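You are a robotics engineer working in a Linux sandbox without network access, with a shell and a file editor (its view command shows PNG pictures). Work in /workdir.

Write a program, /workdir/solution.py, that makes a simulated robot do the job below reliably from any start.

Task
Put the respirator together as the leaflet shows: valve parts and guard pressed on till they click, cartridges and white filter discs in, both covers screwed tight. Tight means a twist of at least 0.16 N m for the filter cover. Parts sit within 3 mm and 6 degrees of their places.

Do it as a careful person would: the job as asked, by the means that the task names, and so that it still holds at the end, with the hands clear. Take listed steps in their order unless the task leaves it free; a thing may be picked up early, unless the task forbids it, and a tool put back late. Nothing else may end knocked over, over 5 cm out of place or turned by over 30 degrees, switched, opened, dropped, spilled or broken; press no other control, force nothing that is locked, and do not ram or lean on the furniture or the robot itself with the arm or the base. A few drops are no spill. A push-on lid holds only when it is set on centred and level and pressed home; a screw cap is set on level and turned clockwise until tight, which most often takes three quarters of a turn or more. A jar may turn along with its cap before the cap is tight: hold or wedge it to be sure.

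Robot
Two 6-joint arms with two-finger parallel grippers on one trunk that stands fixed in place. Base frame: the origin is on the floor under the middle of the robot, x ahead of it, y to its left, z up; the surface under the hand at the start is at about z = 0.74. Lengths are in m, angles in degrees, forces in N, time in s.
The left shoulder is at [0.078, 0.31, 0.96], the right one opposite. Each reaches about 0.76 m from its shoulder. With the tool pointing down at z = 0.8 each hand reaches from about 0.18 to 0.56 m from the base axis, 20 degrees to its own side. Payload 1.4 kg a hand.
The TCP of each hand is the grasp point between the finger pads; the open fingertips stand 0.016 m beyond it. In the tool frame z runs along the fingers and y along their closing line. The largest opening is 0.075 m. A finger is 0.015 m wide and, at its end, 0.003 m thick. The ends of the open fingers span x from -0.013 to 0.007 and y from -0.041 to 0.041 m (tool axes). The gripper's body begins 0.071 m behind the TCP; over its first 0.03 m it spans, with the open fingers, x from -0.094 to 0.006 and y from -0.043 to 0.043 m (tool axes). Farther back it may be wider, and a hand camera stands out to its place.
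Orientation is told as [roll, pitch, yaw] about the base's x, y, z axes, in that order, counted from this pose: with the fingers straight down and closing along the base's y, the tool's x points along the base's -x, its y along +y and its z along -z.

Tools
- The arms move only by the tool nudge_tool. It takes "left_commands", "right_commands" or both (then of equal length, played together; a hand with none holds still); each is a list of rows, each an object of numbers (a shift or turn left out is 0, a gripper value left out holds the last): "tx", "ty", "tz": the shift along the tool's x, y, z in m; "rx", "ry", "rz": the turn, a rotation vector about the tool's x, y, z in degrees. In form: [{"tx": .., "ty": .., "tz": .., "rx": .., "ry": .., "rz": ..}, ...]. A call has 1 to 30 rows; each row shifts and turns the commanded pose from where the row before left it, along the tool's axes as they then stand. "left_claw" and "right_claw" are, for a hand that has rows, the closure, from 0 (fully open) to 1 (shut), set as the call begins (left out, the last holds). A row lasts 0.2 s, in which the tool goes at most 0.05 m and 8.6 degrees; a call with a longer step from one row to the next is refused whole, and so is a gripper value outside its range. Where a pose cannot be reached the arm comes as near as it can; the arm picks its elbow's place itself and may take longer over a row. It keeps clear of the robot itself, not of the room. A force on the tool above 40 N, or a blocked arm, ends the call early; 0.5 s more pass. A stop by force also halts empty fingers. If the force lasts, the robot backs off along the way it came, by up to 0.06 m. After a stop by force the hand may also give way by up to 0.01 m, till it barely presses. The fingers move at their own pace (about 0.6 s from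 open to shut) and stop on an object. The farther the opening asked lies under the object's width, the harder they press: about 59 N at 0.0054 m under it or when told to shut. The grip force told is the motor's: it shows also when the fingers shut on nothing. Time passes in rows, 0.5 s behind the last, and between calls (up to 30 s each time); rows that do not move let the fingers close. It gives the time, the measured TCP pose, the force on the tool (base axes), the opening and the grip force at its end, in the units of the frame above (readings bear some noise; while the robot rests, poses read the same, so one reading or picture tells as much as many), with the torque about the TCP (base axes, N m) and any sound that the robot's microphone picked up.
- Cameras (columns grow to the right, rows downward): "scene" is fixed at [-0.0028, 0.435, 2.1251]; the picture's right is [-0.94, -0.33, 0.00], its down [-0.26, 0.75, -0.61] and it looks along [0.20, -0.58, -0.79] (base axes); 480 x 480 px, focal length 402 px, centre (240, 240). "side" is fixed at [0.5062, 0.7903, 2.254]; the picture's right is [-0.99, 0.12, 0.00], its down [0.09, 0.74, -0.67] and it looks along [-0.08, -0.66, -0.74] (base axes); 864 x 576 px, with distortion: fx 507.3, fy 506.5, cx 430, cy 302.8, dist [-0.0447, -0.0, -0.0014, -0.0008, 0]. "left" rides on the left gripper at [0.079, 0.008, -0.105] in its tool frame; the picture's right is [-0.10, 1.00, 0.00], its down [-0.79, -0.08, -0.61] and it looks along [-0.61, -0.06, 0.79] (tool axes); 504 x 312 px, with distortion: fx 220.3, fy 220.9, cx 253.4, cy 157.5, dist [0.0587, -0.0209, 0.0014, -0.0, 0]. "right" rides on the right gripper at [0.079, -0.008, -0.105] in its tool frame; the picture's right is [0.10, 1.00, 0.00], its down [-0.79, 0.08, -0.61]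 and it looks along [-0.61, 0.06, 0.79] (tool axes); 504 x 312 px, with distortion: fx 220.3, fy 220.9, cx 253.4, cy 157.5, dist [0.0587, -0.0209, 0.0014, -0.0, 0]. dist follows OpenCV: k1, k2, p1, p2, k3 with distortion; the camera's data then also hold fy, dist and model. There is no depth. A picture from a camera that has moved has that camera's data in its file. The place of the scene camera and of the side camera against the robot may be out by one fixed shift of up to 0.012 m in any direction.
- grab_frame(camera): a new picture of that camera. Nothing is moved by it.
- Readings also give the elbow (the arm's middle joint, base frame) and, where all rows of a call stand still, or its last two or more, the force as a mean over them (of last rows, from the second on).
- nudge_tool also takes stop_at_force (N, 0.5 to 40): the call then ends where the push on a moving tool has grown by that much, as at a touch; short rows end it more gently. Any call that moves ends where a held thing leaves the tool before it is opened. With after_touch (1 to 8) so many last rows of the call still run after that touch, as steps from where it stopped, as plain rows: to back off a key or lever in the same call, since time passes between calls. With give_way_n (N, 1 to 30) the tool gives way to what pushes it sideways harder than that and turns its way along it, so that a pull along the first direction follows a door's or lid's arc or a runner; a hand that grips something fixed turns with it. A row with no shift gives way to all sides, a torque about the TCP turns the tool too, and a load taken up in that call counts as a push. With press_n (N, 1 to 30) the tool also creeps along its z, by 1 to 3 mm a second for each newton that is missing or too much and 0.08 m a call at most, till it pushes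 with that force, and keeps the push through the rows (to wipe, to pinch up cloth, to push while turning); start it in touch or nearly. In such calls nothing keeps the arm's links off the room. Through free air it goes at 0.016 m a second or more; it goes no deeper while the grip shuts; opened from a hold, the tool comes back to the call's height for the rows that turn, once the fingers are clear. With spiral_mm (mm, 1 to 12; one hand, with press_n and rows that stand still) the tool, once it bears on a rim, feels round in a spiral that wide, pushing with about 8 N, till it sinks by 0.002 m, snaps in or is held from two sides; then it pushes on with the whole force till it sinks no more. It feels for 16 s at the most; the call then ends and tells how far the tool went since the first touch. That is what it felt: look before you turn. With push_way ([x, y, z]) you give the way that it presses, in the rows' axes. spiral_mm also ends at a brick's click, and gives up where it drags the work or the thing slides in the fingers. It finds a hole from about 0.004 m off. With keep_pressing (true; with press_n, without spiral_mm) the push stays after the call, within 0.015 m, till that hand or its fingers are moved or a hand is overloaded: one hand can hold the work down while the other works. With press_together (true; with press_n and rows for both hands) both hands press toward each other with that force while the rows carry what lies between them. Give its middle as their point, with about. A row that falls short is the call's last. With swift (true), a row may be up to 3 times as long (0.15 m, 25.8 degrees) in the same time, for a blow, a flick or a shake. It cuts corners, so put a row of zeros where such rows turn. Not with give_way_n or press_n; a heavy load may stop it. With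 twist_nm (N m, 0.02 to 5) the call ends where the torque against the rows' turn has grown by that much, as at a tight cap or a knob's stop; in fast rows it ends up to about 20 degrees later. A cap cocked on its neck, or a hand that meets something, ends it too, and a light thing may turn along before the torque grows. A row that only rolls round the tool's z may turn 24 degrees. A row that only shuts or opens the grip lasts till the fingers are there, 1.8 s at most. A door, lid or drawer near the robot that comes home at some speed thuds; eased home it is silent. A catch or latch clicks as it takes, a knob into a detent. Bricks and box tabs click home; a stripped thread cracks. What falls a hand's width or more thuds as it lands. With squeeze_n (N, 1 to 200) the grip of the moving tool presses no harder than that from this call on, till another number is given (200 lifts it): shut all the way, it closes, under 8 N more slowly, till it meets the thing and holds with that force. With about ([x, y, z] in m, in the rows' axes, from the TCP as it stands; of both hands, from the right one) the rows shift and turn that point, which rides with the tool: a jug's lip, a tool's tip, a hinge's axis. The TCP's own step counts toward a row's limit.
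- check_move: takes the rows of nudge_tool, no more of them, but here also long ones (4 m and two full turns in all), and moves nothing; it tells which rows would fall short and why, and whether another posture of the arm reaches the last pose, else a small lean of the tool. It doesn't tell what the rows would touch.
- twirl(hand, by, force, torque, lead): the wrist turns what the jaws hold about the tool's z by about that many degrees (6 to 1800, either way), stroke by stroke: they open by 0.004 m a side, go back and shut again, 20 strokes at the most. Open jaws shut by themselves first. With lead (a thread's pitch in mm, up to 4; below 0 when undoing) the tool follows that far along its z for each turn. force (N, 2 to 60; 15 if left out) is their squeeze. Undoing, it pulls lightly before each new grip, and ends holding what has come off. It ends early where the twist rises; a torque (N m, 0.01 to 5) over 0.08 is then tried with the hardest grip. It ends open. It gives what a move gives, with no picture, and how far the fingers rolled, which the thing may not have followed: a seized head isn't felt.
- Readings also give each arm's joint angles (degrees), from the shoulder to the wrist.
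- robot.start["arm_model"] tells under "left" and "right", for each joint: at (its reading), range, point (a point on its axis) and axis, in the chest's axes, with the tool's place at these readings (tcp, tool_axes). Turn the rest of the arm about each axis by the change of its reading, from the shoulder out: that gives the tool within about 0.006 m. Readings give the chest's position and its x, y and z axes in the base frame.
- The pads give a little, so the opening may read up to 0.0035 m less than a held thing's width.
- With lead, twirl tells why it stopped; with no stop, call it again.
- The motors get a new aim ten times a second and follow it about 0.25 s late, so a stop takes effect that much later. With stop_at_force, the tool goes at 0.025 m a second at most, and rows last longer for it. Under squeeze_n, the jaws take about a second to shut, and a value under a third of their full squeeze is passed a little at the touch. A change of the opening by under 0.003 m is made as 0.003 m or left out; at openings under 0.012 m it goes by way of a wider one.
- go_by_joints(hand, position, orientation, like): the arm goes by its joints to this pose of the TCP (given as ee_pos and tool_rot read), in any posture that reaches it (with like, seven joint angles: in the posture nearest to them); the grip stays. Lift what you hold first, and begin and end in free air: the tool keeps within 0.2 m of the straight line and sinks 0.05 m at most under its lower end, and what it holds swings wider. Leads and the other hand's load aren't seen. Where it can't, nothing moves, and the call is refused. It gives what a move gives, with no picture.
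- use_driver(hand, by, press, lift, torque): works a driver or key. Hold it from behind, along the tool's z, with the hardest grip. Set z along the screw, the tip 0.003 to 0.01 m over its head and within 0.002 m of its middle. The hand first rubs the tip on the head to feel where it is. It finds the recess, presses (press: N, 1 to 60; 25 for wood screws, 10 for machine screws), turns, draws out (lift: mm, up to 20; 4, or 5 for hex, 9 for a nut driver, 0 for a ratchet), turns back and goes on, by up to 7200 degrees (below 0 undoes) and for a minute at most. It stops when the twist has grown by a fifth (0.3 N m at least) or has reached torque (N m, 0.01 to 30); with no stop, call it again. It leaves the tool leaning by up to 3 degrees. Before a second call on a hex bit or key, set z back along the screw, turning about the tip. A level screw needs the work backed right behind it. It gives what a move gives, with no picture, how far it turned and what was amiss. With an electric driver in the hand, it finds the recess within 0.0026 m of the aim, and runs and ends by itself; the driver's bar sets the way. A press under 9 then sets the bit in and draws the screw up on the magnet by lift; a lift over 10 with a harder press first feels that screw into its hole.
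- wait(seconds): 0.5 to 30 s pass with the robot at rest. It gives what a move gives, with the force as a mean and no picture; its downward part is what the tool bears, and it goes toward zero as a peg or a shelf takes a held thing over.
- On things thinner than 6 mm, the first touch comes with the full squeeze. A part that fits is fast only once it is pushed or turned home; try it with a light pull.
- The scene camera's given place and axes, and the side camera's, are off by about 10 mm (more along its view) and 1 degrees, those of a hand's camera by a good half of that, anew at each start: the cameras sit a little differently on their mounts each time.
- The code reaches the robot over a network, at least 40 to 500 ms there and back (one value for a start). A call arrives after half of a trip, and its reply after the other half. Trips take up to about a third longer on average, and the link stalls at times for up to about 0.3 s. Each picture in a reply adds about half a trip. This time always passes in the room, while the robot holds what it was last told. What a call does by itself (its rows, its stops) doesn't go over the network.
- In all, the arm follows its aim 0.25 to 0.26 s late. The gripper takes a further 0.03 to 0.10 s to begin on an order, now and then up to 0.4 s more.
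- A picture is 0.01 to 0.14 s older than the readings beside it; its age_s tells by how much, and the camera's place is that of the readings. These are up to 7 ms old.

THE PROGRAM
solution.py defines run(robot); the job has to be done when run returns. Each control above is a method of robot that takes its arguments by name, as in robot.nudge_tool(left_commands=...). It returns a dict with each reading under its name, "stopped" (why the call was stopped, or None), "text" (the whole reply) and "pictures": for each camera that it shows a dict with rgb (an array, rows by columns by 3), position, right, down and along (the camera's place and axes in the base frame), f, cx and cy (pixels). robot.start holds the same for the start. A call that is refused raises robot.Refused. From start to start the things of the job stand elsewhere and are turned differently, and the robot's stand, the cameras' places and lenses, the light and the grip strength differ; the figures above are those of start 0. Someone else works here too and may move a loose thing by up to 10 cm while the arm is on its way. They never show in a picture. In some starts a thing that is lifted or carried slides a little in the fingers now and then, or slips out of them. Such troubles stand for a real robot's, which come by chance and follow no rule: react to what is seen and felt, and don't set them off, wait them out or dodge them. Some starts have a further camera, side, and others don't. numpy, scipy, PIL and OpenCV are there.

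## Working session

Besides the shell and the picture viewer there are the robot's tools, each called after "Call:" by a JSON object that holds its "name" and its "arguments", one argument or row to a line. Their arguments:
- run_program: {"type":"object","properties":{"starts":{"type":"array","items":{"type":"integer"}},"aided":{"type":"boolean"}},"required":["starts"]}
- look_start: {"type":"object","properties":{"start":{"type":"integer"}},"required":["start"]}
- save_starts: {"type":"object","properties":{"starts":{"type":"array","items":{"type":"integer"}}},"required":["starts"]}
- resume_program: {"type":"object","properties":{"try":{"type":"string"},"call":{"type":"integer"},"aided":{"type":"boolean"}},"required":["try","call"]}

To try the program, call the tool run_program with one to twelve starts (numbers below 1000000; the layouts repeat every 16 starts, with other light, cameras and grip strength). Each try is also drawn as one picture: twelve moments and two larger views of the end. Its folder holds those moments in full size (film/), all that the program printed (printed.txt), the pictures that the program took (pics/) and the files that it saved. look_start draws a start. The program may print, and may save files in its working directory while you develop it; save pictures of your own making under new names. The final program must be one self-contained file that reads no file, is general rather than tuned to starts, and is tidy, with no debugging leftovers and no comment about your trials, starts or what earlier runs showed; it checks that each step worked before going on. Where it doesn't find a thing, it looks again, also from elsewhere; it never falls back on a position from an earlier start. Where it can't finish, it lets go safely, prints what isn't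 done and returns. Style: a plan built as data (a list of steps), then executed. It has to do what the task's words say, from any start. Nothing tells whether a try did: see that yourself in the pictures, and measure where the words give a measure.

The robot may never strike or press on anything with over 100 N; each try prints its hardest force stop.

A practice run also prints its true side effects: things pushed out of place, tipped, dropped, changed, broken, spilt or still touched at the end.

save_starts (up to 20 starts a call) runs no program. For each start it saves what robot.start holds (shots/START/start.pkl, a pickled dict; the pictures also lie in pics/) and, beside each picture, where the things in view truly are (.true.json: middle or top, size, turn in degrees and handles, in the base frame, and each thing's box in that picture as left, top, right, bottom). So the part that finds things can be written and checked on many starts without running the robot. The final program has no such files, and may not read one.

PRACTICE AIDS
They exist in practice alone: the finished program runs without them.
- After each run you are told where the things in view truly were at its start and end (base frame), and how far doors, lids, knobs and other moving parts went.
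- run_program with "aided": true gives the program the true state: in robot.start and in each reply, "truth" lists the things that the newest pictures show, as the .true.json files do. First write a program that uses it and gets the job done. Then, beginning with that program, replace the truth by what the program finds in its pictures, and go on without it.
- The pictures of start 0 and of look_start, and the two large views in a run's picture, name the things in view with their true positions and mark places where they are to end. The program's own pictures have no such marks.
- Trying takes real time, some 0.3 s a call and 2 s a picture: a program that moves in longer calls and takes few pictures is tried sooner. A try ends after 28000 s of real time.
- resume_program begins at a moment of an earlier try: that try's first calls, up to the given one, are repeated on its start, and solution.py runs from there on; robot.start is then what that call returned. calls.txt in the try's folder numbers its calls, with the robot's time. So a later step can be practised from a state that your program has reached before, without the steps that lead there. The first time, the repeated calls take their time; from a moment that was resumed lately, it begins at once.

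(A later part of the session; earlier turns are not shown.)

```bash
cd /workdir; cat src/f_move.py src/g_scene.py
```

```text
# ---------------------------------------------------------------- moving

ROW_KEYS = ("tx", "ty", "tz", "rx", "ry", "rz")
JOINT_LAG = np.array([0.28, 0.85, 0.4, 0.38, 0.38, 0.33]) * DEG   # how far a joint trails its command
JOINT_SAG = np.array([0, 0.14, 0.08, 0.04, 0, 0]) * DEG
JOINT_STIFFNESS = np.array([80, 80, 80, 10, 10, 10.0])   # N m a radian
SHOULDER, WRIST = [1], [3, 4]                            # the joints that stick the least
FULL_OPENING = 0.075
HOVER_Z = 0.91


class Trouble(Exception):
    """A step did not work out."""


def row(start, move):
    return dict(zip(ROW_KEYS, np.r_[move[:3] @ start.R, move[3:] @ start.R / DEG].tolist()))


class Arm:
    """Drives one arm. Poses given to it are true ones; 'command' is in terms of the readings."""

    def __init__(self, scene, hand):
        self.scene, self.hand = scene, hand
        self.command, self.command_known = read_pose(scene.reply, hand), False
        self.tool = Tool(scene.belief, hand, inverse(hand, self.command)[0])
        self.pivot = (arm_base(hand) + JOINT_POINTS[0])[:2]
        self.bias = np.zeros(6)         # what the last small turns of the joints fell short by
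        self.held = None
        self.release = FULL_OPENING     # the opening that frees what it works on

    def reading(self, name):
        return self.scene.reply[f"{self.hand}_{name}"]

    def bearing(self, point):
        x, y = point[:2] - self.pivot
        return np.arctan2(y, x)

    def distance(self, points):
        return np.linalg.norm(points[..., :2] - self.pivot, axis=-1)

    def slack(self, pose):
        """By how many degrees a pose is within reach."""
        q, stretch = self.tool.joints_for(pose)
        return min((q - JOINT_LOW).min() / DEG, (JOINT_HIGH - q).min() / DEG, stretch / MM - 3)

    def raised(self, pose, z=HOVER_Z):
        """A pose at no less than this height, leaning outward as much as it must to be in reach."""
        tries = [Pose([*pose.t[:2], max(pose.t[2], z)], rot(rot(UP * self.bearing(pose.t)) @ [0, -lean, 0]) @ pose.R)
                 for lean in np.arange(0, 25, 2) * DEG]
        return next((each for each in tries if self.slack(each) > 1.5), max(tries, key=self.slack))

    def clears_body(self, pose):
        """Whether the robot's own check lets the hand go down to this pose, with the other arm out of the way."""
        self.scene.park(self.scene.arms[OTHER[self.hand]])
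        above, goal = (forward(self.hand, self.tool.joints_for(each)[0])[0] for each in (self.raised(pose), pose))
        rows = [row(self.command, self.command.step_to(above)), row(above, above.step_to(goal))]
        return "no clear posture" not in self.scene.robot.check_move(**{self.hand + "_commands": rows})["text"]

    def send(self, commands=(), still=1, opening=None, pace=1.0, may_stop=False, **options):
        """Runs the command through these poses; returns why the robot stopped, if it did and may."""
        rows = []
        for goal in commands:
            move = self.command.step_to(goal)
            count = int(np.ceil(max(norm(move[:3]) / 0.04 / pace, norm(move[3:]) / (7.5 * DEG) / pace, 1)))
            for _ in range(count):
                rows.append(row(self.command, move / count))
                self.command = self.command.nudged(move / count)
        rows += [{}] * still
        if opening is not None:
            options[self.hand + "_claw"] = float(np.clip(1 - opening / FULL_OPENING, 0, 1))
        self.bias = np.zeros(6)
        for first in range(0, len(rows), 30):
            self.scene.call("nudge_tool", **{self.hand + "_commands": rows[first:first + 30]}, **options)
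            why = self.halted(may_stop)
            if why:
                return why
        return None

    def send_exactly(self, command, may_stop=False):
        """Gives a command near the last one to the joints themselves; rows leave it some millimetres open."""
        turn = Rotation.from_matrix(command.R @ POINTING_DOWN).as_euler("xyz", degrees=True)
        like = np.insert(inverse(self.hand, command)[0] / DEG, 2, 0)
        try:
            self.scene.call("go_by_joints", hand=self.hand, position=command.t.tolist(), orientation=turn.tolist(),
                            like=like.tolist())
        except self.scene.robot.Refused:
            return self.send([command], may_stop=may_stop)
        self.command, self.command_known = command, True
        return self.halted(may_stop)

    def halted(self, may_stop):
        """Why the last move ended early, if it did."""
        reply = self.scene.reply
        why = reply["stopped"] or next((key for key in reply if "out of reach" in key), None)
        if why:
            for arm in self.scene.arms.values() if reply["stopped"] else [self]:
                arm.command, arm.command_known = read_pose(reply, arm.hand), "now the measured one" in why
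            if not may_stop:
                raise Trouble(f"the {self.hand} arm stopped: {why}")
        return why

    def aim(self, q, before):
        """The command under which the joints, coming from 'before', come to rest at q."""
        lag = JOINT_LAG * np.sign(q - before) * np.interp(np.abs(q - before) / DEG, [0.05, 0.06, 0.45], [0, 0.6, 1])
        return forward(self.hand, np.clip(q + lag - JOINT_SAG + self.bias, JOINT_LOW, JOINT_HIGH))[0]

    def line(self, pose, **options):
        """Straight to a pose."""
        if self.slack(pose) < -1:
            raise Trouble(f"the {self.hand} arm does not reach")
        return self.send([self.aim(self.tool.joints_for(pose)[0], self.tool.q)], **options)

    def rise(self, z=HOVER_Z, pace=0.6):
        """Straight up; in free air the robot's command is then set anew if it is in doubt."""
        now = self.tool.pose
        if now.t[2] < z - 0.012:
            steps = [self.raised(now, height) for height in (min(now.t[2] + 0.03, z), z)]
            self.send([self.aim(self.tool.joints_for(pose)[0], self.tool.q) for pose in steps], pace=pace)
        lag = inverse(self.hand, self.command)[0] - self.tool.q
        if not self.command_known or np.abs(lag[[0, 4, 5]]).max() > 1.5 * DEG:
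            self.relax()

    def travel(self, pose, z=HOVER_Z, **options):
        """Up to a safe height and over to above a pose, with all joints turning evenly."""
        self.rise(z)
        start, goal = self.tool.q, self.tool.joints_for(self.raised(pose, z))[0]
        if np.abs(goal - start).max() > 2 * DEG or options:
            count = int(np.abs(goal - start).max() / (6 * DEG)) + 1
            path = [forward(self.hand, start + (goal - start) * i / count)[0] for i in range(1, count)]
            self.send(path + [self.aim(goal, start)], **options)

    def miss(self, pose, point):
        """By how much a point of the hand is off the place that it has at the given pose."""
        return pose(point) - self.tool.pose(point)

    def levers(self, point):
        """How a point of the hand moves with each joint."""
        now, jacobian, _ = forward(self.hand, self.tool.q)
        return carried(jacobian, now.R @ point)[:3]

    def turns_to(self, pose, point, joints, axes=np.eye(3)):
        """The turns of these joints that bring a point of the hand to its place at the pose, along these axes."""
        turns = np.zeros(6)
        turns[joints] = np.linalg.pinv(axes @ self.levers(point)[:, joints]) @ axes @ self.miss(pose, point)
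        return turns

    def turn_joints(self, turns, point):
        """Turns joints by small angles, a few millimetres of the hand's way at a time."""
        start = self.tool.q
        goals = np.linspace(start, start + turns, int(norm(self.levers(point) @ turns) / (6 * MM)) + 2)[1:]
        for goal in goals:
            self.send_exactly(self.aim(goal, start))
        self.bias = np.clip(self.bias + 0.3 * (goals[-1] - self.tool.q), -JOINT_LAG, JOINT_LAG)

    def trim(self, pose, point, within=0.5 * MM, over=1.2 * MM, tries=8):
        """Brings a point of the hand to its place at the pose, over a short way and with little force;
        it may stay 'over' too high and 2 mm too low."""
        for _ in range(tries):
            miss = self.miss(pose, point)
            if not -over < miss[2] < 2 * MM:
                self.turn_joints(self.turns_to(pose, point, SHOULDER + WRIST), point)
            elif norm(miss[:2]) > within:
                self.turn_joints(self.turns_to(pose, point, WRIST, np.eye(3)[:2]), point)
        return self.miss(pose, point)

    def line_up(self, pose, point, within=0.4 * MM, axes=None):
        """Turns the wrist until the shoulder alone would swing a point of the hand to its place at the pose,
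        or until it is there along these axes. Tells whether it was so from the first."""
        for count in range(6):
            turns = self.turns_to(pose, point, SHOULDER + WRIST) if axes is None else self.turns_to(pose, point, WRIST, axes)
            turns[SHOULDER] = 0
            if norm(self.levers(point) @ turns) < within:
                break
            self.turn_joints(turns, point)
        return count == 0

    def sink(self, pose, point):
        """Swings a point of the hand down to its height at the pose. The shoulder moves in jerks, so it moves alone."""
        for _ in range(3):
            if self.miss(pose, point)[2] < -MM:
                self.turn_joints(self.turns_to(pose, point, SHOULDER, UP[None]), point)

    def pushing(self, q, point, force):
        """The command under which the arm, held up at q, pushes with this force at a point of the hand."""
        now, jacobian, _ = forward(self.hand, q + self.tool.error[:6])
        torques = force @ carried(jacobian, now.R @ point)[:3]
        return forward(self.hand, np.clip(q - JOINT_SAG + torques / JOINT_STIFFNESS, JOINT_LOW, JOINT_HIGH))[0]

    def relax(self):
        """Stops pushing."""
        self.bias = np.zeros(6)
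        self.send_exactly(self.aim(self.tool.q, self.tool.q), may_stop=True)

# ---------------------------------------------------------------- keeping track of the scene

INVENTORY = ("facepiece", "cover", "cover", "cartridge", "cartridge", "white", "white",
             "blue", "blue", "orange", "guard", "seat")
# Places to look from: x, y toward the hand's own side, z, heading toward that side and lean in degrees.
LOOKOUTS = ((0.24, 0.30, 0.94, 0, 0), (0.24, 0.10, 0.95, 0, 0), (0.36, 0.05, 0.95, -15, 6),
            (0.46, 0.10, 0.94, -10, 20), (0.50, 0.32, 0.93, 0, 20), (0.37, 0.31, 0.94, 12, 8))
PARK = (0.24, 0.42, 0.98, 0, 0)


def lookout(hand, x, y, z, heading, lean):
    return Pose([x, y * SIDE[hand], z], tool_axes(heading * DEG * SIDE[hand], lean * DEG))


def cells(points):
    """The map cells under these points."""
    i, j = np.rint((points[..., :2] - GRID[0, 0]) / CELL).astype(int).T
    return np.clip(i, 0, len(GRID_X) - 1), np.clip(j, 0, len(GRID_Y) - 1)


class Scene:
    """The robot with its two arms, and what it knows of the things before it."""

    def __init__(self, robot):
        self.robot, self.reply = robot, robot.start
        self.clicks = self.pops = 0     # how often a push fit was heard to go home, and to come undone
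        self.belief = Belief()
        self.arms = {hand: Arm(self, hand) for hand in HANDS}
        self.parts = [Part(self.belief, kind) for kind in INVENTORY]
        self.face = self.parts[0]
        self.board = self.ground = self.view = self.face_stood = None

    def call(self, name, **arguments):
        self.reply = getattr(self.robot, name)(**arguments)
        heard = str(self.reply.get("heard"))
        self.clicks, self.pops = self.clicks + ("snap" in heard or "click" in heard), self.pops + ("pop" in heard)
        for hand, arm in self.arms.items():
            arm.tool.moved_to(inverse(hand, read_pose(self.reply, hand))[0])
            arm.tool.opening = arm.reading("gripper_width")
        return self.reply

    @property
    def covers(self):
        """The covers that are on the facepiece."""
        return [part for part in self.parts if part.kind == "cover" and part.site]

    def fitted(self, site):
        """The parts at a site, from the lowest up."""
        return sorted((part for part in self.parts if part.site == site), key=lambda part: part.local.t[2] + HEIGHT[part.kind])

    def look(self, arm, search=False):
        """Takes a picture and measures the parts in it; with search, it also seeks those that are missing.
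        Tells for each part whether it showed, or None if it was out of sight."""
        picture = self.robot.grab_frame(camera=arm.hand)["pictures"][arm.hand]
        view = self.view = View(arm.tool, picture, [each.tool for each in self.arms.values()])
        view.mask_hands()
        if search and not arm.held and arm.tool.opening > 0.025:
            view.measure_fingers()
        shown = dict.fromkeys(self.parts)
        from_above = view.eye.t[2] > BOARD_Z + HEIGHT["facepiece"] + 0.01
        for _ in range(2):
            for part in sorted(self.belief.parts if from_above else self.covers, key=lambda part: part.site is None):
                if not part.firm and not shown[part]:
                    shown[part] = view.measure(part)
        if [shown[cover] for cover in self.covers] == [True, True]:
            shown[self.face] = True
        for part in self.belief.parts:
            if shown[part]:
                part.seen, part.missed = part.seen + 1, 0
            elif shown[part] is False:
                part.missed += 1
        if search:
            self.search(view, shown)
        return shown

    def search(self, view, shown):
        overhead = Overhead(view)
        for kind in dict.fromkeys(INVENTORY):
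            wanted = [part for part in self.parts if part.kind == kind and part.parent is None
                      and not shown[part] and (part.missed or part.seen < 2)]
            if not wanted:
                continue
            places = overhead.facepiece_places(self.tops()) if kind == "facepiece" else overhead.places(kind)
            for pose in places:
                part = min(wanted, key=lambda part: norm(part.pose.t - pose.t) if part.seen else 0.15, default=None)
                if part and self.try_at(view, part, pose, shown):
                    shown[part] = True
                    wanted.remove(part)
            for part in wanted:
                if part.missed > min(part.seen, 2):
                    part.seen = 0

    def tops(self):
        """What shows at each site of the facepiece, and at what height."""
        tops = {"port": ("port", PORT_AT[2] * MM)} | dict.fromkeys(CUPS, ("cup", CUP_AT[0][2] * MM))
        for site in SITES:
            for part in self.fitted(site):
                if part.kind != "blue":
                    tops[site] = (part.kind, part.local.t[2])
        return tops

    def crowded(self, part, shown):
        """Whether another part stands where this one is thought to be."""
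        for other in self.belief.parts:
            if other is not part and other.parent is None and not other.missed:
                room = 0.75 * (RADIUS[part.kind] + RADIUS[other.kind])
                if other.kind == part.kind and not shown[other]:
                    room += 0.04
                if norm((other.pose.t - part.pose.t)[:2]) < room:
                    return True
        return False

    def try_at(self, view, part, pose, shown):
        """Takes it that the part stands about at this pose if the picture bears that out."""
        before = self.belief.snapshot()
        part.seen, part.missed = 1, 0
        if part is self.face:
            part.restart(pose, doubt((40, 40, 0.4), (0.3, 0.3, 15)))
            found = (all(view.measure(cover, doubt(4, 2), 0.7) for cover in self.covers)
                     and view.measure(part, doubt(4, (2, 2, 4)), 0.55 if self.covers else 0.7))
        else:
            top, found = Pose(UP * HEIGHT[part.kind]), False
            view.found.pop(part, None)
            for tilt in [(0, 0), *(10 * DEG * COMPASS[::2])]:
                part.restart(pose @ top @ Pose(R=rot([*tilt, 0])) @ top.inv(), doubt((40, 40, 5), (9, 9, 20)))
                found = (not self.crowded(part, shown) and view.measure(part, doubt(4, (8, 8, 20)), 0.84)
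                         and not self.crowded(part, shown))
                if found or not any(tilt) and not 0.4 < np.mean(view.found.get(part, 0)) < 0.84:
                    break
        if not found:
            self.belief.restore(before)
        return found

    def level(self, part, z, surely=True):
        """Takes in that a part stands upright at this height; unless surely, only if the pictures agree."""
        upright = Pose([*part.pose.t[:2], z], turn_onto(part.pose.R[:, 2], UP) @ part.pose.R)
        rows = np.diag(1 / doubt(0.6, 0.4))[2:5]
        miss, spread = rows @ upright.step_to(part.pose), rows @ part.spread() @ rows.T
        if surely or (np.trace(spread) > 3 and miss @ np.linalg.solve(spread + 25 * np.eye(3), miss) < 12):
            self.belief.observe(part, None, upright, rows)

    def settle(self):
        """Parts that lie wholly on the board or the table are level with it."""
        for part in self.belief.parts:
            under = self.ground[np.linalg.norm(GRID - part.pose.t[:2], axis=2) < RADIUS[part.kind] + 0.006]
            if part.parent is None and len(under) and np.ptp(under) < MM:
                self.level(part, under[0], surely=False)

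    def park(self, arm):
        arm.travel(lookout(arm.hand, *PARK))

    def survey(self, parts, least=0):
        """Looks from one place after another, at least so many times, until these parts are well known."""
        views = []
        for x_off, y_off, z_off in ((0, 0, 0), (0.03, 0.07, -0.02), (-0.02, -0.05, -0.02)):
            spots = [(arm, lookout(hand, *spot).shifted([x_off, y_off * SIDE[hand], z_off]))
                     for hand, arm in self.arms.items() for spot in LOOKOUTS]
            if self.board:
                spots.sort(key=lambda spot: min(norm(spot[1].t + [0.08, 0, 0] - part.pose.t) for part in parts))
            for arm, pose in spots:
                if len(views) >= least and all(part.seen > 1 and not part.missed for part in parts):
                    return views
                self.park(self.arms[OTHER[arm.hand]])
                arm.travel(pose, opening=None if arm.held else FULL_OPENING * (pose.t[0] < 0.3))
                self.look(arm, search=True)
                views.append(self.view)
        lost = [NAMES[part.kind] for part in parts if not part.seen]
        if lost:
            raise Trouble("cannot find the " + " or the ".join(lost))
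        return views

    def terrain(self, without=()):
        """A height map of all that lies about."""
        heights = self.ground.copy()
        for part in self.belief.parts:
            if part not in without and part.parent not in without:
                near = np.linalg.norm(GRID - part.middle[:2], axis=2) < RADIUS[part.kind] + 0.01
                eye = part.pose.t + 20 * UP
                rays = np.insert(GRID[near] - eye[:2], 2, -20, axis=1)
                for lathe in SHAPES[part.kind]:
                    far = lathe.hit(part.pose.inv()(eye), rays @ part.pose.R)[0]
                    heights[near] = np.maximum(heights[near], eye[2] - 20 * far)
        for rim in self.face.pose(np.array(CUP_AT) * MM) if self.face not in without else ():
            cup = np.linalg.norm(GRID - rim[:2], axis=2) < 31.5 * MM
            heights[cup] = np.maximum(heights[cup], rim[2])
        return heights
```

```bash
cd /workdir; cat src/h_plan.py
```

```text
# ---------------------------------------------------------------- choosing grips and places

TIP = np.array([-1, 0, 10]) * MM    # the point between the pads that takes hold
FINGERTIPS = np.array([[5, 0, 15], [-7.5, 0, 14]]) * MM
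# In mm: the width gripped, the gap beside each open finger, the heights of the fingertips and of the
# top over the foot. In degrees: the hand's lean, best and steepest for fitting. The squeeze in N.
# In mm over the board: the height of the foot clear of its site, where it enters the fit and where it sits;
# and how much higher it may seem to rest.
Handling = namedtuple("Handling", "width gap low top lean steepest squeeze above entry seated leeway", defaults=(0,) * 4)
HANDLING = {"facepiece": Handling(62, 6.5, 59, 97, 10, 45, 60),
            "seat": Handling(30, 8, 7, 22, 12, 22, 45, 61, 56.6, 52, 4),
            "orange": Handling(13, 7, 3, 12, 12, 25, 4, 78, 74, 67, 3),
            "guard": Handling(39, 8, 18, 33, 12, 22, 45, 75, 57, 50, 4),
            "blue": Handling(13, 7, 3, 12, 18, 28, 4, 70, 64, 54, 3.5),
            "cartridge": Handling(57, 7, 17, 26, 8, 20, 30, 83, 78, 66, 3),
            "white": Handling(56, 7, -1.5, 3, 10, 20, 6, 98, 93.5, 93.5, 2),
            "cover": Handling(69, 3, 12, 33, 8, 20, 30, 102, 78.5, 76, 1.7)}
TURNING = Handling(69, 3, 15, 33, 0, 10, 7)     # a cover that is being screwed on
Grip = namedtuple("Grip", "cost arm part site how heading lean")
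Strokes = namedtuple("Strokes", "score arm lean first last holder fork")
TURNING_Z, FORK_Z = 92 * MM, 91 * MM    # heights of the TIP over the board
STROKE_STEP, STROKE_STEPS = 6 * DEG, 27


def hand_cloud(hand, opening):
    """Points all over a hand, with some air round its body."""
    lumps = hand_hulls(hand, opening)
    padded = [lump + 6 * MM * np.sign(lump - lump.mean(0)) for lump in lumps[4:]]
    return np.vstack([filled(lump, 4) for lump in lumps[:4] + padded])


class Room:
    """Tells how near a hand comes to what lies about."""

    def __init__(self, heights):
        self.layers = np.array([cv2.dilate(heights, cv2.getStructuringElement(cv2.MORPH_ELLIPSE, (size, size)))
                                for size in (3, 5, 7, 11)])

    def cost(self, points):
        i, j = cells(points)
        return (np.inf, 4, 1.5, 0.5, 0)[(self.layers[:, i, j] < points[:, 2]).all(1).sum()]


def grip_pose(grip, up=0.0):
    """The hand's pose for a grip, or so many mm short of it."""
    axes, pose = tool_axes(grip.heading, grip.lean * DEG), grip.part.pose
    dip = -((FINGERTIPS - TIP) @ axes.T)[:, 2].min()
    foot = Pose(pose(SITES.get(grip.site, 0 * UP)), turn_onto(UP, pose.R[:, 2]))
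    along = min(up, grip.how.top - grip.how.low + 6)
    return (foot @ Pose(UP * ((grip.how.low + along) * MM + dip) - axes @ TIP, axes)).shifted(UP * (up - along) * MM)


def holding(arm, in_hand, point, turn=0.0, tilt=0.0):
    """The hand's pose that has a held part upright with its foot at a point; the hand heads straight out
    from its arm but for 'turn'. With tilt, hand and part lean so much less."""
    axis = in_hand.R[:, 2]
    axes = tool_axes(arm.bearing(point) + turn, np.arctan2(-axis[0], -axis[2]))
    axes = turn_onto(axes @ axis, UP) @ axes
    axes = rot(axes[:, 1] * tilt) @ axes
    return Pose(point - axes @ in_hand.t, axes)


def grips(scene, part, site=None, how=None):
    """All ways to take a part, or the facepiece by one of its sites. Squeezed along its length or width,
    the facepiece would give and spring the valve parts, so it is only gripped across a diagonal."""
    how = how or HANDLING[part.kind]
    room = Room(scene.terrain(without=() if site else (part,)))
    found = []
    for arm in scene.arms.values():
        cloud = hand_cloud(arm.hand, (how.width + 2 * how.gap) * MM)
        centre = part.pose(SITES.get(site, 0 * UP))
        turns = np.arange(-100, 101, 10)
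        if site:
            diagonals = (np.arctan2(*part.pose.R[1::-1, 0]) - arm.bearing(centre)) / DEG % 90 + np.arange(-225, 136, 90)
            turns = [turn + aside for turn, aside in product(diagonals, (-9, 0, 9)) if abs(turn + aside) < 110]
        for turn, more in product(turns, range(-30, 51, 4)) if arm.distance(centre) < 0.72 else ():
            grip = Grip(0, arm, part, site, how, arm.bearing(centre) + turn * DEG, how.lean + more + 2)
            if not -18 < grip.lean < 62:
                continue
            poses = grip_pose(grip), grip_pose(grip, how.top - how.low + 6)
            slack = min(map(arm.slack, poses))
            if slack > 2:
                near = max(room.cost(pose(cloud) + UP * max(1.5 - how.low, 0) * MM) for pose in poses)
                cost = abs(grip.lean - how.lean) / 8 + abs(turn) / 60 + near + max(5 - slack, 0) / 3
                found += [grip._replace(cost=cost)] * bool(np.isfinite(near))
    return sorted(found, key=lambda grip: grip.cost)


def first_clear(options, what):
    """The first of these (grip, ...) that the robot's own body is not in the way of."""
    for option in options[:40]:
        if option[0].arm.clears_body(grip_pose(option[0])):
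            return option
    raise Trouble("no way to take the " + what)


def serves(scene, arm, in_hand, how, site):
    """By how many degrees an arm reaches a site with a part held so."""
    return min(arm.slack(holding(arm, in_hand, scene.face.pose(SITES[site] + UP * z * MM)))
               for z in (how.seated, how.above + 8))


def choose_grip(scene, parts, sites):
    """The best grip on one of these parts and the site for it; no site if it has to be taken anew on the way."""
    options = []
    for part in parts:
        slacks = {}
        for grip in grips(scene, part):
            options.append((grip._replace(cost=grip.cost + 20), None))
            for site in sites if 0 <= grip.lean <= grip.how.steepest else ():
                key = grip.arm, grip.lean, site
                if key not in slacks:
                    slacks[key] = serves(scene, grip.arm, grip_pose(grip).inv() @ part.pose, grip.how, site)
                if slacks[key] > 2:
                    stretch = grip.arm.distance(scene.face.pose(SITES[site]))
                    options.append((grip._replace(cost=grip.cost + 15 * stretch + max(5 - slacks[key], 0) / 2), site))
    return first_clear(sorted(options, key=lambda option: option[0].cost), NAMES[parts[0].kind])


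def distance_map(blocked):
    return cv2.distanceTransform(np.uint8(~blocked), cv2.DIST_L2, 5) * CELL


def choose_rest(scene, arm, taker):
    """Where on the board a hand can put its part down for 'taker' to have it within easy reach: the arguments
    of holding()."""
    part, heights = arm.held, scene.terrain(without=(arm.held,))
    places = GRID[::5, ::5].reshape(-1, 2)
    flat = distance_map(np.abs(scene.ground - BOARD_Z) > MM)[cells(places)] - RADIUS[part.kind]
    free = distance_map(heights > STAND_Z + MM)[cells(places)] - RADIUS[part.kind]
    costs = (np.abs(taker.distance(places) - 0.36) + 0.1 * np.linalg.norm(places - part.pose.t[:2], axis=1)
             + 2 * np.maximum(0.05 - free, 0) + np.maximum(0.33 - places[:, 0], 0))
    good = (flat > 0.008) & (free > 0.015)
    room, cloud = Room(heights), hand_cloud(arm.hand, arm.release)
    for tilt in np.array([0, 10, 20, 30]) * DEG:
        for place, turn in product(places[good][np.argsort(costs[good])[:150]], np.array([0, 35, -35]) * DEG):
            point = np.r_[place, BOARD_Z + RADIUS[part.kind] * np.sin(tilt)]
            pose = holding(arm, part.local, point, turn, tilt)
            if arm.slack(pose) > 3 and room.cost(pose(cloud) + 4 * MM * UP) == 0 and arm.clears_body(pose):
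                return point, turn, tilt
    raise Trouble("no place to put the " + NAMES[part.kind])


def strain(scene, places, turn, sites):
    """How far the arms have to stretch for these sites with the facepiece at each of these places."""
    left, right = ([arm.distance(places + (turn @ SITES[site])[:2]) for site in sites] for arm in scene.arms.values())
    if sites == PORT:
        return np.minimum(left[0], right[0]) - 0.035
    askew = (turn @ rot(-6 * DEG * UP))[0, 0] ** 2      # the cups should stand side by side, one for each hand
    return np.minimum(np.maximum(left[0], right[1]), np.maximum(left[1], right[0])) + 0.14 * askew


def choose_shift(scene, sites, limit):
    """A grip on the facepiece and a better pose for it, unless the strain for these sites is under the limit."""
    face = scene.face
    now = strain(scene, face.pose.t[:2], face.pose.R, sites)
    if now < limit:
        return None
    heights = scene.terrain(without=(face,))
    places = GRID[::3, ::3][scene.ground[::3, ::3] == np.float32(BOARD_Z)]
    edge = distance_map(scene.ground < BOARD_Z - MM)
    fixed, loose = distance_map(scene.ground > BOARD_Z + MM), distance_map(heights > scene.ground + MM)
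    goals = []
    for angle in np.arange(-170, 181, 10) * DEG:
        turn, free = turn_onto(face.pose.R[:, 2], UP) @ face.pose.R @ rot(UP * angle), np.inf
        for centre, radius, foot in FOOTPRINT:
            under = cells(places + (turn @ centre)[:2] * MM)
            free = np.minimum(free, loose[under] - radius * MM - 0.018)
            if foot:
                free = np.minimum(free, np.minimum(fixed[under] - 0.008, edge[under] + 0.004) - radius * MM)
        stretch = strain(scene, places, turn, sites)
        costs = (np.maximum(stretch, 0.435) + 0.5 * np.maximum(0.015 - free, 0) + 0.008 * abs(angle)
                 + 0.02 * np.linalg.norm(places - face.pose.t[:2], axis=1) + np.maximum(0.37 - places[:, 0], 0))
        costs[(free < 0) | (stretch > now - 0.012)] = np.inf
        goals += [(costs[i], Pose([*places[i], BOARD_Z], turn)) for i in np.argsort(costs)[:1] if np.isfinite(costs[i])]
    covered = [cover.site for cover in scene.covers]
    how = HANDLING["facepiece"]._replace(width=69, gap=3, low=85, top=108) if len(covered) == 2 else HANDLING["facepiece"]
    ways = [grip for site in CUPS if goals and (len(covered) == 2 or site not in covered)
            for grip in grips(scene, face, site, how)]
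    room, options = Room(heights), []
    for (cost, goal), grip in product(sorted(goals, key=lambda goal: goal[0])[:14], sorted(ways, key=lambda way: way.cost)[:150]):
        pose = goal @ face.pose.inv() @ grip_pose(grip)
        if grip.arm.slack(pose) > 4 and room.cost(pose(hand_cloud(grip.arm.hand, FULL_OPENING))) == 0:
            options.append((grip._replace(cost=cost + 0.002 * grip.cost), goal, pose))
    for grip, goal, pose in sorted(options, key=lambda option: option[0].cost)[:40]:
        if grip.arm.clears_body(grip_pose(grip)) and grip.arm.clears_body(pose):
            return grip, goal
    return None


def at_site(scene, site, z, heading, lean):
    """The hand's pose with its TIP on the axis of a site."""
    axes = tool_axes(heading, lean * DEG)
    return Pose(scene.face.pose(SITES[site] + UP * z) - axes @ TIP, axes)


def fork_pose(scene, site, heading, lean, back=0.0):
    """The pose of a hand whose open fingers fork round the cover at a site, or so many mm short of it."""
    way = rot(UP * heading) @ [-1, 0, 0.3]
    return at_site(scene, site, FORK_Z, heading, lean).shifted(way * (8 + back) * MM)


def choose_strokes(scene, site):
    """How one hand turns the cover at a site while the other's open fingers fork round the other cover."""
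    far = CUPS[1 - CUPS.index(site)]
    centre = scene.face.pose(SITES[site])
    along = centre - scene.face.pose(SITES[far])
    hand = "left" if along[1] > 0 else "right"
    arm, holder = scene.arms[hand], scene.arms[OTHER[hand]]
    cloud, fork_cloud = (hand_cloud(each.hand, FULL_OPENING) for each in (arm, holder))
    room, options = Room(scene.terrain(without=(scene.face,))), []
    headings = arm.bearing(centre) + np.arange(17, -18, -1) * STROKE_STEP
    turning = {lean: [[at_site(scene, site, TURNING_Z + up * MM, heading, lean) for up in (0, 28)] for heading in headings]
               for lean in (0, 4, 8, 12)}
    reached = {lean: [min(map(arm.slack, poses)) > 2 and room.cost(poses[0](cloud)) == 0 for poses in turning[lean]]
               for lean in turning}
    for fork_lean, aside in product((76, 70, 64, 58), (0, 15, -15, 30, -30, 45, -45)):
        fork_heading = np.arctan2(along[1], along[0]) + aside * DEG
        path = [fork_pose(scene, far, fork_heading, fork_lean, back) for back in (0, 30, 60)]
        if min(map(holder.slack, path)) < 3 or max(room.cost(pose(fork_cloud)) for pose in path) > 0:
            continue
        tree = cKDTree(path[0](fork_cloud))
        for lean in turning:
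            free = [ok and tree.query(np.vstack([pose(cloud) for pose in poses]), distance_upper_bound=0.014)[0].min() > 0.014
                    for ok, poses in zip(reached[lean], turning[lean])]
            for first, count in product(range(len(free)), range(5, STROKE_STEPS + 1)):
                if sum(free[first:first + count + 1]) > count:
                    ends = headings[first], headings[first + count]
                    score = 6 * count - 2 * lean - 0.7 * abs(aside) - 0.1 * abs(np.mean(ends) - headings.mean()) / DEG
                    options.append(Strokes(score, arm, lean, *ends, holder, (far, fork_heading, fork_lean)))
    return max(options, key=lambda strokes: strokes.score, default=None)
```

```bash
cd /workdir; cat src/i_job.py
```

```text
# ---------------------------------------------------------------- handling the parts

CREEP = doubt(0.4, 0.4)                         # how a held part may shift between two looks
SLIDE = doubt((1, 1, 0.15), (0.2, 0.2, 1))      # how the facepiece may slide when it is touched
PRESS_FORCES = (9, 14, 19, 24, 28, 32, 35, 38)
CLICKING = ("seat", "orange", "guard", "blue")
# Where to try a part that does not go in: so many mm outward from the arm, and to the left.
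TRIALS = ((0, 0), (0, 0), (-1.1, 0), (1.1, 0), (0, 1.3), (0, -1.3), (-1.6, 1.5), (-1.6, -1.5), (1.6, 1.5), (1.6, -1.5))
THREAD, PITCH = 720 * DEG, 3 * MM
TIGHT_TWIST = 0.3                               # N m, well over the 0.16 asked for
TIGHT_HEIGHT = 69.5                             # mm, of the foot of a cover that is screwed home


def watch(scene, arm, *parts):
    """Looks how the held part sits, and whether these others are still about where they were thought to be."""
    if arm.held:
        arm.held.loosen(CREEP)
    shown = scene.look(arm)
    for part in parts + (arm.held,):
        found = scene.view.found.get(part)
        if found is None or shown[part] is None or shown[part] and found.mean() > 0.66:
            continue
        before = scene.belief.snapshot()
        if part is arm.held:
            part.loosen(doubt(3, 8))
        else:
            (part.parent or part).loosen(doubt((4, 4, 0.3), (0.3, 0.3, 5)))
        if not scene.view.measure(part, least=0.58, count=1.15 * found.sum()):
            scene.belief.restore(before)
            if part is arm.held and not shown[part]:
                continue
            if found.mean() < 0.4 and not shown[part]:
                raise Trouble(f"the {NAMES[part.kind]} has moved")
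        part.missed = 0


def take_aim(scene, arm, thing, aim, point, within):
    """Looks and turns the wrist by turns, until the shoulder alone would swing a point of the hand to the aim."""
    for _ in range(4):
        watch(scene, arm, thing)
        if arm.line_up(aim(), point, within):
            return


def come_round(scene, grip):
    """From just above a part, comes down round it and grips it. Fingers that land on it go up and try anew."""
    arm, part, how = grip.arm, grip.part, grip.how
    clear = how.top - how.low
    for _ in range(3):
        arm.trim(grip_pose(grip, clear + 5), TIP, 1.5 * MM, 3 * MM, tries=4)
        take_aim(scene, arm, part, lambda: grip_pose(grip, clear - 1), TIP, min(how.gap / 4, 1.2) * MM)
        arm.sink(grip_pose(grip, clear - 2), TIP)
        for up in np.linspace(clear - 2, 0, int((clear - 2) / 8) + 2)[1:]:
            if arm.trim(grip_pose(grip, up), TIP, MM, (3 if up else 1.2) * MM, tries=3 if up else 5)[2] < -4 * MM:
                break
        watch(scene, arm, part)
        if norm(arm.miss(grip_pose(grip), TIP)) < 3.5 * MM:
            arm.send(still=9, opening=0, squeeze_n=how.squeeze)
            if not 0.35 * how.width < arm.tool.opening / MM < how.width + 4:
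                raise Trouble("the grip missed")
            return
    raise Trouble("the fingers do not get round the " + NAMES[part.kind])


def take(scene, grip):
    """Goes to a part, grips it and lifts it."""
    arm, part, how = grip.arm, grip.part, grip.how
    scene.park(scene.arms[OTHER[arm.hand]])
    arm.release = min((how.width + 2 * how.gap) * MM, FULL_OPENING)
    arm.travel(grip_pose(grip), opening=arm.release)
    watch(scene, arm, part)
    for up, pace in ((35, 1), (8, 0.3)):
        arm.line(arm.raised(grip_pose(grip, how.top - how.low + up), 0), pace=pace)
        watch(scene, arm, part)
    come_round(scene, grip)
    part.hand_to(arm.tool)
    part.loosen(doubt((0.7, 1.5, 0.7), 3 if how.width < 35 else 1))
    arm.held, part.site = part, None
    watch(scene, arm)
    arm.rise(arm.tool.pose.t[2] + 0.055, pace=0.4)
    watch(scene, arm)


def let_go(scene, arm, opening, onto):
    arm.relax()
    part, arm.held, arm.release = arm.held, None, opening
    part.hand_to(onto)
    arm.send(still=5, opening=opening)


def put_down(scene, arm, pose, z=HOVER_Z):
    """Sets the held part down on the board, with the hand at this pose."""
    part, inward = arm.held, np.r_[arm.pivot - pose.t[:2], 0] / arm.distance(pose.t)
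    pose = max((pose.shifted(inward * way * MM) for way in range(0, 21, 4)),
               key=lambda each: min(arm.slack(each.shifted(12 * MM * UP)), 1))
    arm.travel(pose, z, pace=0.6)
    watch(scene, arm)
    arm.line(pose.shifted(12 * MM * UP), pace=0.5)
    watch(scene, arm)
    for up in (5, 0, -3):
        arm.trim(pose.shifted(up * MM * UP), TIP, 1.5 * MM, tries=3)
    let_go(scene, arm, arm.release, None)
    part.loosen(doubt(3, 12 if abs(part.pose.R[2, 2]) < 0.99 else 4))
    scene.level(part, BOARD_Z)
    arm.rise()
    watch(scene, arm, part)


def unload(scene, arm, taker):
    """Frees a hand: the facepiece goes back to its place, another part to where 'taker' reaches it."""
    if arm.held is scene.face:
        put_down(scene, arm, scene.face_stood @ scene.face.local.inv(), arm.tool.pose.t[2])
    else:
        put_down(scene, arm, holding(arm, arm.held.local, *choose_rest(scene, arm, taker)))


def make_handy(scene, sites, limit):
    """Moves the facepiece to where the arms reach these sites with ease."""
    for _ in range(3):
        shift = choose_shift(scene, sites, limit)
        if not shift:
            return
        grip, goal = shift
        scene.face_stood = scene.face.pose
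        take(scene, grip)
        put_down(scene, grip.arm, goal @ scene.face.local.inv(), grip.arm.tool.pose.t[2])


def place_on(scene, part, site):
    """How far a part is off the axis of a site, and the height of its foot, in mm."""
    off = (part.against(scene.face)[0].t - SITES[site]) / MM
    return norm(off[:2]), off[2]


def lower_in(scene, arm, site):
    """Brings the held part over a site and lowers it until it rests there."""
    part, face = arm.held, scene.face
    how = HANDLING[part.kind]
    near, inside = min(how.above, how.entry + 5), max(how.entry - 3, how.seated - 1)

    def at(z, aside=(0, 0)):
        point = face.pose(SITES[site] + UP * z * MM)
        return holding(arm, part.local, point + rot(UP * arm.bearing(point)) @ [*aside, 0] * MM)

    def descend(start, end, aside=(0, 0)):
        for z in np.linspace(start, end, int(np.ceil((start - end) / 5)) + 1)[1:]:
            miss = arm.trim(at(z, aside), part.local.t, 0.7 * MM, (2 if z > how.seated else 1) * MM, tries=3)
            watch(scene, arm, face)
            if miss[2] < -3 * MM:
                return

    arm.travel(at(how.above))
    watch(scene, arm, face)
    for up, pace in ((20, 1), (6, 0.25)):
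        arm.line(arm.raised(at(how.above + up), 0), pace=pace)
        watch(scene, arm, face)
    if part.missed > 2:
        raise Trouble(f"the {NAMES[part.kind]} has slipped")
    if how.above > near:
        arm.trim(at(how.above + 1), part.local.t, over=2.5 * MM)
        watch(scene, arm, face)
        descend(how.above, near + 4)
    for aside in TRIALS:
        arm.trim(at(near, aside), part.local.t, 2 * MM, 2.5 * MM, tries=4)
        take_aim(scene, arm, face, lambda: at(how.entry, aside), part.local.t, 0.45 * MM)
        arm.sink(at(inside), part.local.t)
        watch(scene, arm, face)
        if part.kind == "white":
            return
        if place_on(scene, part, site)[1] < how.entry - 1:
            descend(max(inside, how.seated), how.seated)
        for command in [arm.pushing(arm.tool.q, part.local.t, -force * UP) for force in (3, 5)]:
            arm.send_exactly(command)
        face.loosen(0.4 * SLIDE)
        watch(scene, arm, face)
        if place_on(scene, part, site)[1] < how.seated + how.leeway:
            return
        arm.relax()
    raise Trouble(f"the {NAMES[part.kind]} does not go into its place")


def press_home(scene, arm, site):
    """Pushes harder and harder until it clicks. The push slants toward the facepiece's middle, lest it tip."""
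    part, clicks = arm.held, scene.clicks
    if HANDLING[part.kind].squeeze < 20:
        arm.send(still=5, opening=0, squeeze_n=20)
    q, start = arm.tool.q, arm.tool.pose.t
    way = -UP - 0.2 * scene.face.pose.R @ SITES[site] / norm(SITES[site]) * (site in CUPS)
    force = 5
    for more in PRESS_FORCES:
        stop = arm.send([arm.pushing(q, part.local.t, way * each) for each in np.linspace(force, more, 4)[1:]],
                        still=3, may_stop=True)
        force = more * (not stop)
        if stop or scene.clicks > clicks or norm(arm.tool.pose.t - start) > 0.025:
            break
    if force:
        arm.send([arm.pushing(q, part.local.t, way * each) for each in np.linspace(force, 0, 6)[1:]], still=2, may_stop=True)
    scene.face.loosen(3 * SLIDE)
    if scene.clicks == clicks:
        raise Trouble(f"the {NAMES[part.kind]} did not click")


def sweep(arm, start, centre, angle, push=0, step=STROKE_STEP, **options):
    """Turns the hand from a pose about the upright through a point, pushing down with so many N."""
    q, lag, commands = arm.tool.q, 0, []
    for part in np.linspace(0, angle, int(np.ceil(abs(angle) / step - 0.01)) + 1)[1:]:
        turn = rot(UP * part)
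        before, q = q, arm.tool.joints_for(Pose(centre + turn @ (start.t - centre), turn @ start.R))[0]
        lag = np.clip(lag + 2 * (q - before), -JOINT_LAG, JOINT_LAG)
        commands.append(arm.pushing(q + lag, TIP, -push * UP))
    return arm.send(commands, still=2, pace=1.12, **options)


def catch_thread(scene, arm, site):
    """An easy grip lets the cover settle level; after a first little turn it stays on."""
    cover = arm.held
    arm.send(still=4, opening=0, squeeze_n=TURNING.squeeze)
    cover.loosen(doubt(0.7, 2))
    watch(scene, arm, scene.face)
    cover.turned = 44 * DEG
    sweep(arm, arm.tool.pose, cover.pose.t, -cover.turned, push=4, step=4 * DEG)
    scene.face.loosen(doubt((2, 2, 0.15), (0.2, 0.2, 3)))


def disown(part, why):
    """Takes it that a part only lies loose on the facepiece."""
    part.hand_to(None)
    part.loosen(doubt(4, 6))
    part.site = None
    raise Trouble(f"the {NAMES[part.kind]} {why}")


def leave_on(scene, arm, site):
    """Lets go of the part at a site and checks that it sits there."""
    part, face = arm.held, scene.face
    how = HANDLING[part.kind]
    let_go(scene, arm, min((how.width + 10) * MM, FULL_OPENING), face)
    seated = Pose(SITES[site] + UP * how.seated * MM, turn_onto(part.local.R[:, 2], UP) @ part.local.R)
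    part.restart(seated, doubt((3, 3, 0.4) if part.kind == "white" else (0.6, 0.6, 3), 2), face)
    face.loosen(SLIDE)
    part.site, part.missed = site, 0
    watch(scene, arm, face)
    arm.rise()
    watch(scene, arm, face)
    off, height = place_on(scene, part, site)
    if part.kind in CLICKING:
        part.restart(seated, doubt(0, 0), face)
    elif part.missed > 1 or off > 2.4 or height > how.seated + how.leeway:
        disown(part, "does not sit in its place")
    elif part.kind == "cover":
        part.restart(seated, doubt((0.2, 0.2, 0.7), 0.2), face)
    else:
        part.restart(Pose([*part.local.t[:2], seated.t[2]]), doubt(0, 0), face)
    part.firm = part.kind != "cover"


def fit(scene, step):
    """Fits one part of a kind, or at least brings it nearer to that."""
    free = [site for site in step.sites if all(part.kind != step.kind for part in scene.fitted(site))]
    arm = next((arm for arm in scene.arms.values() if arm.held), None)
    if arm and arm.held is scene.face:
        return unload(scene, arm, arm)
    scene.survey([part for part in scene.parts if not part.site and not (arm and part is arm.held)
                  and (part.seen or part.kind in (step.kind, "facepiece"))])
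    if not arm:
        scene.settle()
        make_handy(scene, step.sites, 0.5 if any(part.kind == "white" and part.site for part in scene.parts) else 0.468)
        grip = choose_grip(scene, [part for part in scene.parts if part.kind == step.kind and not part.site], free)[0]
        take(scene, grip)
        arm = grip.arm
    part, how = arm.held, HANDLING[arm.held.kind]
    axis = part.local.R[:, 2]
    handy = (part.kind == step.kind and part.missed < 3 and abs(axis[1]) < 0.2
             and -3 < np.arctan2(-axis[0], -axis[2]) / DEG < how.steepest + 5)
    sites = [site for site in free if handy and serves(scene, arm, part.local, how, site) > 0]
    if not sites:
        places = np.array([scene.face.pose(SITES[site]) for site in free])
        return unload(scene, arm, min(scene.arms.values(), key=lambda each: each.distance(places).min()))
    site = min(sites, key=lambda site: arm.distance(scene.face.pose(SITES[site])))
    scene.park(scene.arms[OTHER[arm.hand]])
    lower_in(scene, arm, site)
    if step.finish:
        step.finish(scene, arm, site)
    leave_on(scene, arm, site)


def leave_fork(scene, holder):
    """Draws a hand that lies low and flat back before it rises."""
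    pose = holder.tool.pose
    if pose.R[2, 2] > -0.75 and pose.t[2] < HOVER_Z - 0.03 and not holder.held:
        back = -pose.R[:, 2] * [1, 1, 0]
        holder.send([Pose(0.05 * back / norm(back) + 0.015 * UP) @ holder.command], pace=0.3, may_stop=True)


def set_fork(scene, holder, fork, cover):
    """Slides a hand's open fingers round a cover from the side, without gripping it."""
    holder.release = FULL_OPENING
    holder.travel(fork_pose(scene, *fork, 60), opening=FULL_OPENING)
    for back, pace in ((60, 0.7), (30, 0.4), (12, 0.2), (0, 0.2)):
        holder.line(fork_pose(scene, *fork, back), pace=pace)
        if back:
            watch(scene, holder, cover)
        holder.line_up(fork_pose(scene, *fork, back), TIP, 0.8 * MM, holder.tool.pose.R[:, 1:2].T)
    if norm(holder.miss(fork_pose(scene, *fork), TIP)) > 12 * MM:
        raise Trouble("the fork does not get round the cover")


def steady(holder):
    """Closes the fork lightly, so that the facepiece does not rock, and its white discs hop, when the other
    hand lets go."""
    holder.send(still=5, opening=0, squeeze_n=2, may_stop=True)


def stroke(scene, strokes, cover, other, undo=False):
    """Grips a cover, turns it, lets go and rises. Returns the angle, and how often the twist ended it."""
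    arm, holder, face = strokes.arm, strokes.holder, scene.face
    first, last = (strokes.last, strokes.first) if undo else (strokes.first, strokes.last)
    grip = Grip(0, arm, cover, None, TURNING, first, strokes.lean)
    ready = grip_pose(grip, TURNING.top - TURNING.low + 9)
    back = rotvec(arm.tool.pose.R @ ready.R.T)[2]
    if abs(back) > 10 * DEG:
        turn, centre = rot(UP * back), ready(TIP)
        sweep(arm, Pose(centre + turn @ (ready.t - centre), turn @ ready.R), centre, -back, step=8 * DEG)
    else:
        arm.line(ready, pace=0.4)
    watch(scene, arm, cover)
    come_round(scene, grip)
    hard = undo or cover.turned + first - last > THREAD - 20 * DEG
    if hard:
        arm.send(still=4, opening=0, squeeze_n=30)
        holder.send(still=3, opening=FULL_OPENING)      # a closed fork would undo the other cover
    start, gripped, forked = arm.tool.pose, cover.against(arm.tool)[0], other.against(holder.tool)[0]
    angle, stops, turn, step = 0, 0, last - first, STROKE_STEP
    while stops < 2 and abs(turn) > 15 * DEG:
        stop = sweep(arm, arm.tool.pose, arm.tool.pose(gripped.t), turn, 4, step, may_stop=True,
                     **{} if undo else {"twist_nm": TIGHT_TWIST})
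        arm.relax()
        angle = -rotvec(arm.tool.pose.R @ start.R.T)[2]
        if "torque" not in str(stop):
            stops = 0
            break
        stops, turn, step = stops + 1, max(last - first + angle, -30 * DEG), 2 * DEG
    cover.turned += angle
    cover.loosen(doubt((0, 0, abs(angle) / (2 * np.pi) * PITCH / MM), 0))
    face.loosen(doubt((8, 8, 0.5), (0.5, 0.5, 6)))
    scene.belief.observe(cover, arm.tool, gripped, np.eye(6)[:2] / MM)
    scene.belief.observe(other, holder.tool, forked, np.eye(6)[1:2] / (4 * MM))
    if hard:
        steady(holder)
    arm.send(still=4, opening=FULL_OPENING)
    clear = arm.tool.pose
    for up in (8, 16, 25):
        arm.trim(clear.shifted(UP * up * MM), TIP, 2 * MM, 4 * MM, tries=2)
    return angle, stops


def tighten(scene, step):
    """Screws a cover on, stroke by stroke, while the other hand keeps the facepiece from turning along."""
    for arm in scene.arms.values():
        if arm.held:
            unload(scene, arm, arm)
    scene.survey([scene.face] + scene.covers)
    plans = [(choose_strokes(scene, cover.site), cover) for cover in scene.covers if not cover.tight]
    if not any(plan[0] for plan in plans):
        make_handy(scene, CUPS, 0.44)
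        raise Trouble("the facepiece had to be moved for the hands to get at the cover")
    strokes, cover = min((plan for plan in plans if plan[0]), key=lambda plan: plan[0].score)
    arm, holder, other = strokes.arm, strokes.holder, next(each for each in scene.covers if each is not cover)
    scene.park(holder)
    arm.release = FULL_OPENING
    arm.travel(at_site(scene, cover.site, TURNING_Z, strokes.first, strokes.lean), opening=FULL_OPENING)
    watch(scene, arm, cover, other)
    set_fork(scene, holder, strokes.fork, other)
    steady(holder)
    stops = 0
    while stops < 2:
        if cover.turned > THREAD + 400 * DEG:
            disown(cover, "has not caught its thread")
        angle, stopped = stroke(scene, strokes, cover, other)
        if not stopped and angle < 15 * DEG:
            raise Trouble("the hand does not turn")
        stops = stopped and stopped + stops * (angle < 25 * DEG)
    watch(scene, arm, cover)
    if place_on(scene, cover, cover.site)[1] > TIGHT_HEIGHT + 3.5:
        for _ in range(int(cover.turned / (strokes.first - strokes.last)) + 2):
            stroke(scene, strokes, cover, other, undo=True)
        disown(cover, "was cocked")
    cover.restart(Pose(SITES[cover.site] + UP * TIGHT_HEIGHT * MM), doubt((0.2, 0.2, 0.7), 0.2), scene.face)
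    cover.tight = True
    arm.rise()
    holder.send(still=4, opening=FULL_OPENING)
    scene.level(scene.face, BOARD_Z)
    leave_fork(scene, holder)
    scene.park(holder)


def recover(scene):
    """Brings both hands into free air, holding only what they still have."""
    scene.face.loosen(3 * SLIDE)
    for arm in sorted(scene.arms.values(), key=lambda arm: arm.tool.pose.R[2, 2]):
        part = arm.held
        if part and arm.tool.opening < 0.3 * HANDLING[part.kind].width * MM:
            part.hand_to(None)
            arm.held, part.seen = None, 0
        if not arm.held and arm.tool.pose.t[2] < HOVER_Z - 0.012:
            arm.send(still=5, opening=arm.release, may_stop=True)
        leave_fork(scene, arm)
        arm.rise()


# ---------------------------------------------------------------- the job

def find(scene, step):
    scene.board, scene.ground = find_furniture(scene.survey([scene.face], least=2 * len(LOOKOUTS)))
    scene.survey(scene.parts)


def done(scene, step):
    if step.skill is find:
        return scene.board is not None
    fitted = [part for part in scene.parts if part.kind == step.kind and part.site]
    return sum(part.tight or step.skill is fit for part in fitted) >= step.count


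Step = namedtuple("Step", "text skill kind sites count finish", defaults=(None,) * 4)
PLAN = [
    Step("find the facepiece and the parts", find),
    Step("press the valve seat into the small port", fit, "seat", PORT, 1, press_home),
    Step("press the orange disc onto the seat's pin", fit, "orange", PORT, 1, press_home),
    Step("press the guard on", fit, "guard", PORT, 1, press_home),
    Step("press a blue disc onto the pin in one cup", fit, "blue", CUPS, 1, press_home),
    Step("press a blue disc onto the pin in the other cup", fit, "blue", CUPS, 2, press_home),
    Step("put one cartridge in", fit, "cartridge", CUPS, 1),
    Step("put the other cartridge in", fit, "cartridge", CUPS, 2),
    Step("lay a white disc on one cartridge", fit, "white", CUPS, 1),
    Step("lay a white disc on the other cartridge", fit, "white", CUPS, 2),
    Step("set one cover on", fit, "cover", CUPS, 1, catch_thread),
    Step("set the other cover on", fit, "cover", CUPS, 2, catch_thread),
    Step("screw one cover tight", tighten, "cover", CUPS, 1),
    Step("screw the other cover tight", tighten, "cover", CUPS, 2),
]
TRIES = 8


def attempt(scene, text, skill, *arguments):
    try:
        skill(scene, *arguments)
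    except (Trouble, scene.robot.Refused) as trouble:
        print(f"{text}: {trouble}")
        return False
    return True


def run(robot):
    scene, tries = Scene(robot), dict.fromkeys(PLAN, 0)
    while True:
        step = next((step for step in PLAN if not done(scene, step)), None)
        if step is None or tries[step] == TRIES:
            break
        tries[step] += 1
        if not attempt(scene, step.text, step.skill, step):
            any(attempt(scene, "get clear", recover) for _ in range(3))
    for arm in scene.arms.values():
        for _ in range(3):
            if arm.held:
                attempt(scene, "put down what is in hand", unload, arm, arm)
        attempt(scene, "draw back", Scene.park, arm)
    left = [step.text for step in PLAN if not done(scene, step)]
    if scene.pops:
        left.append("keep the valve parts clicked in (one was heard to pop)")
    print("Not done: " + "; ".join(left) if left else "The respirator is put together.")
```

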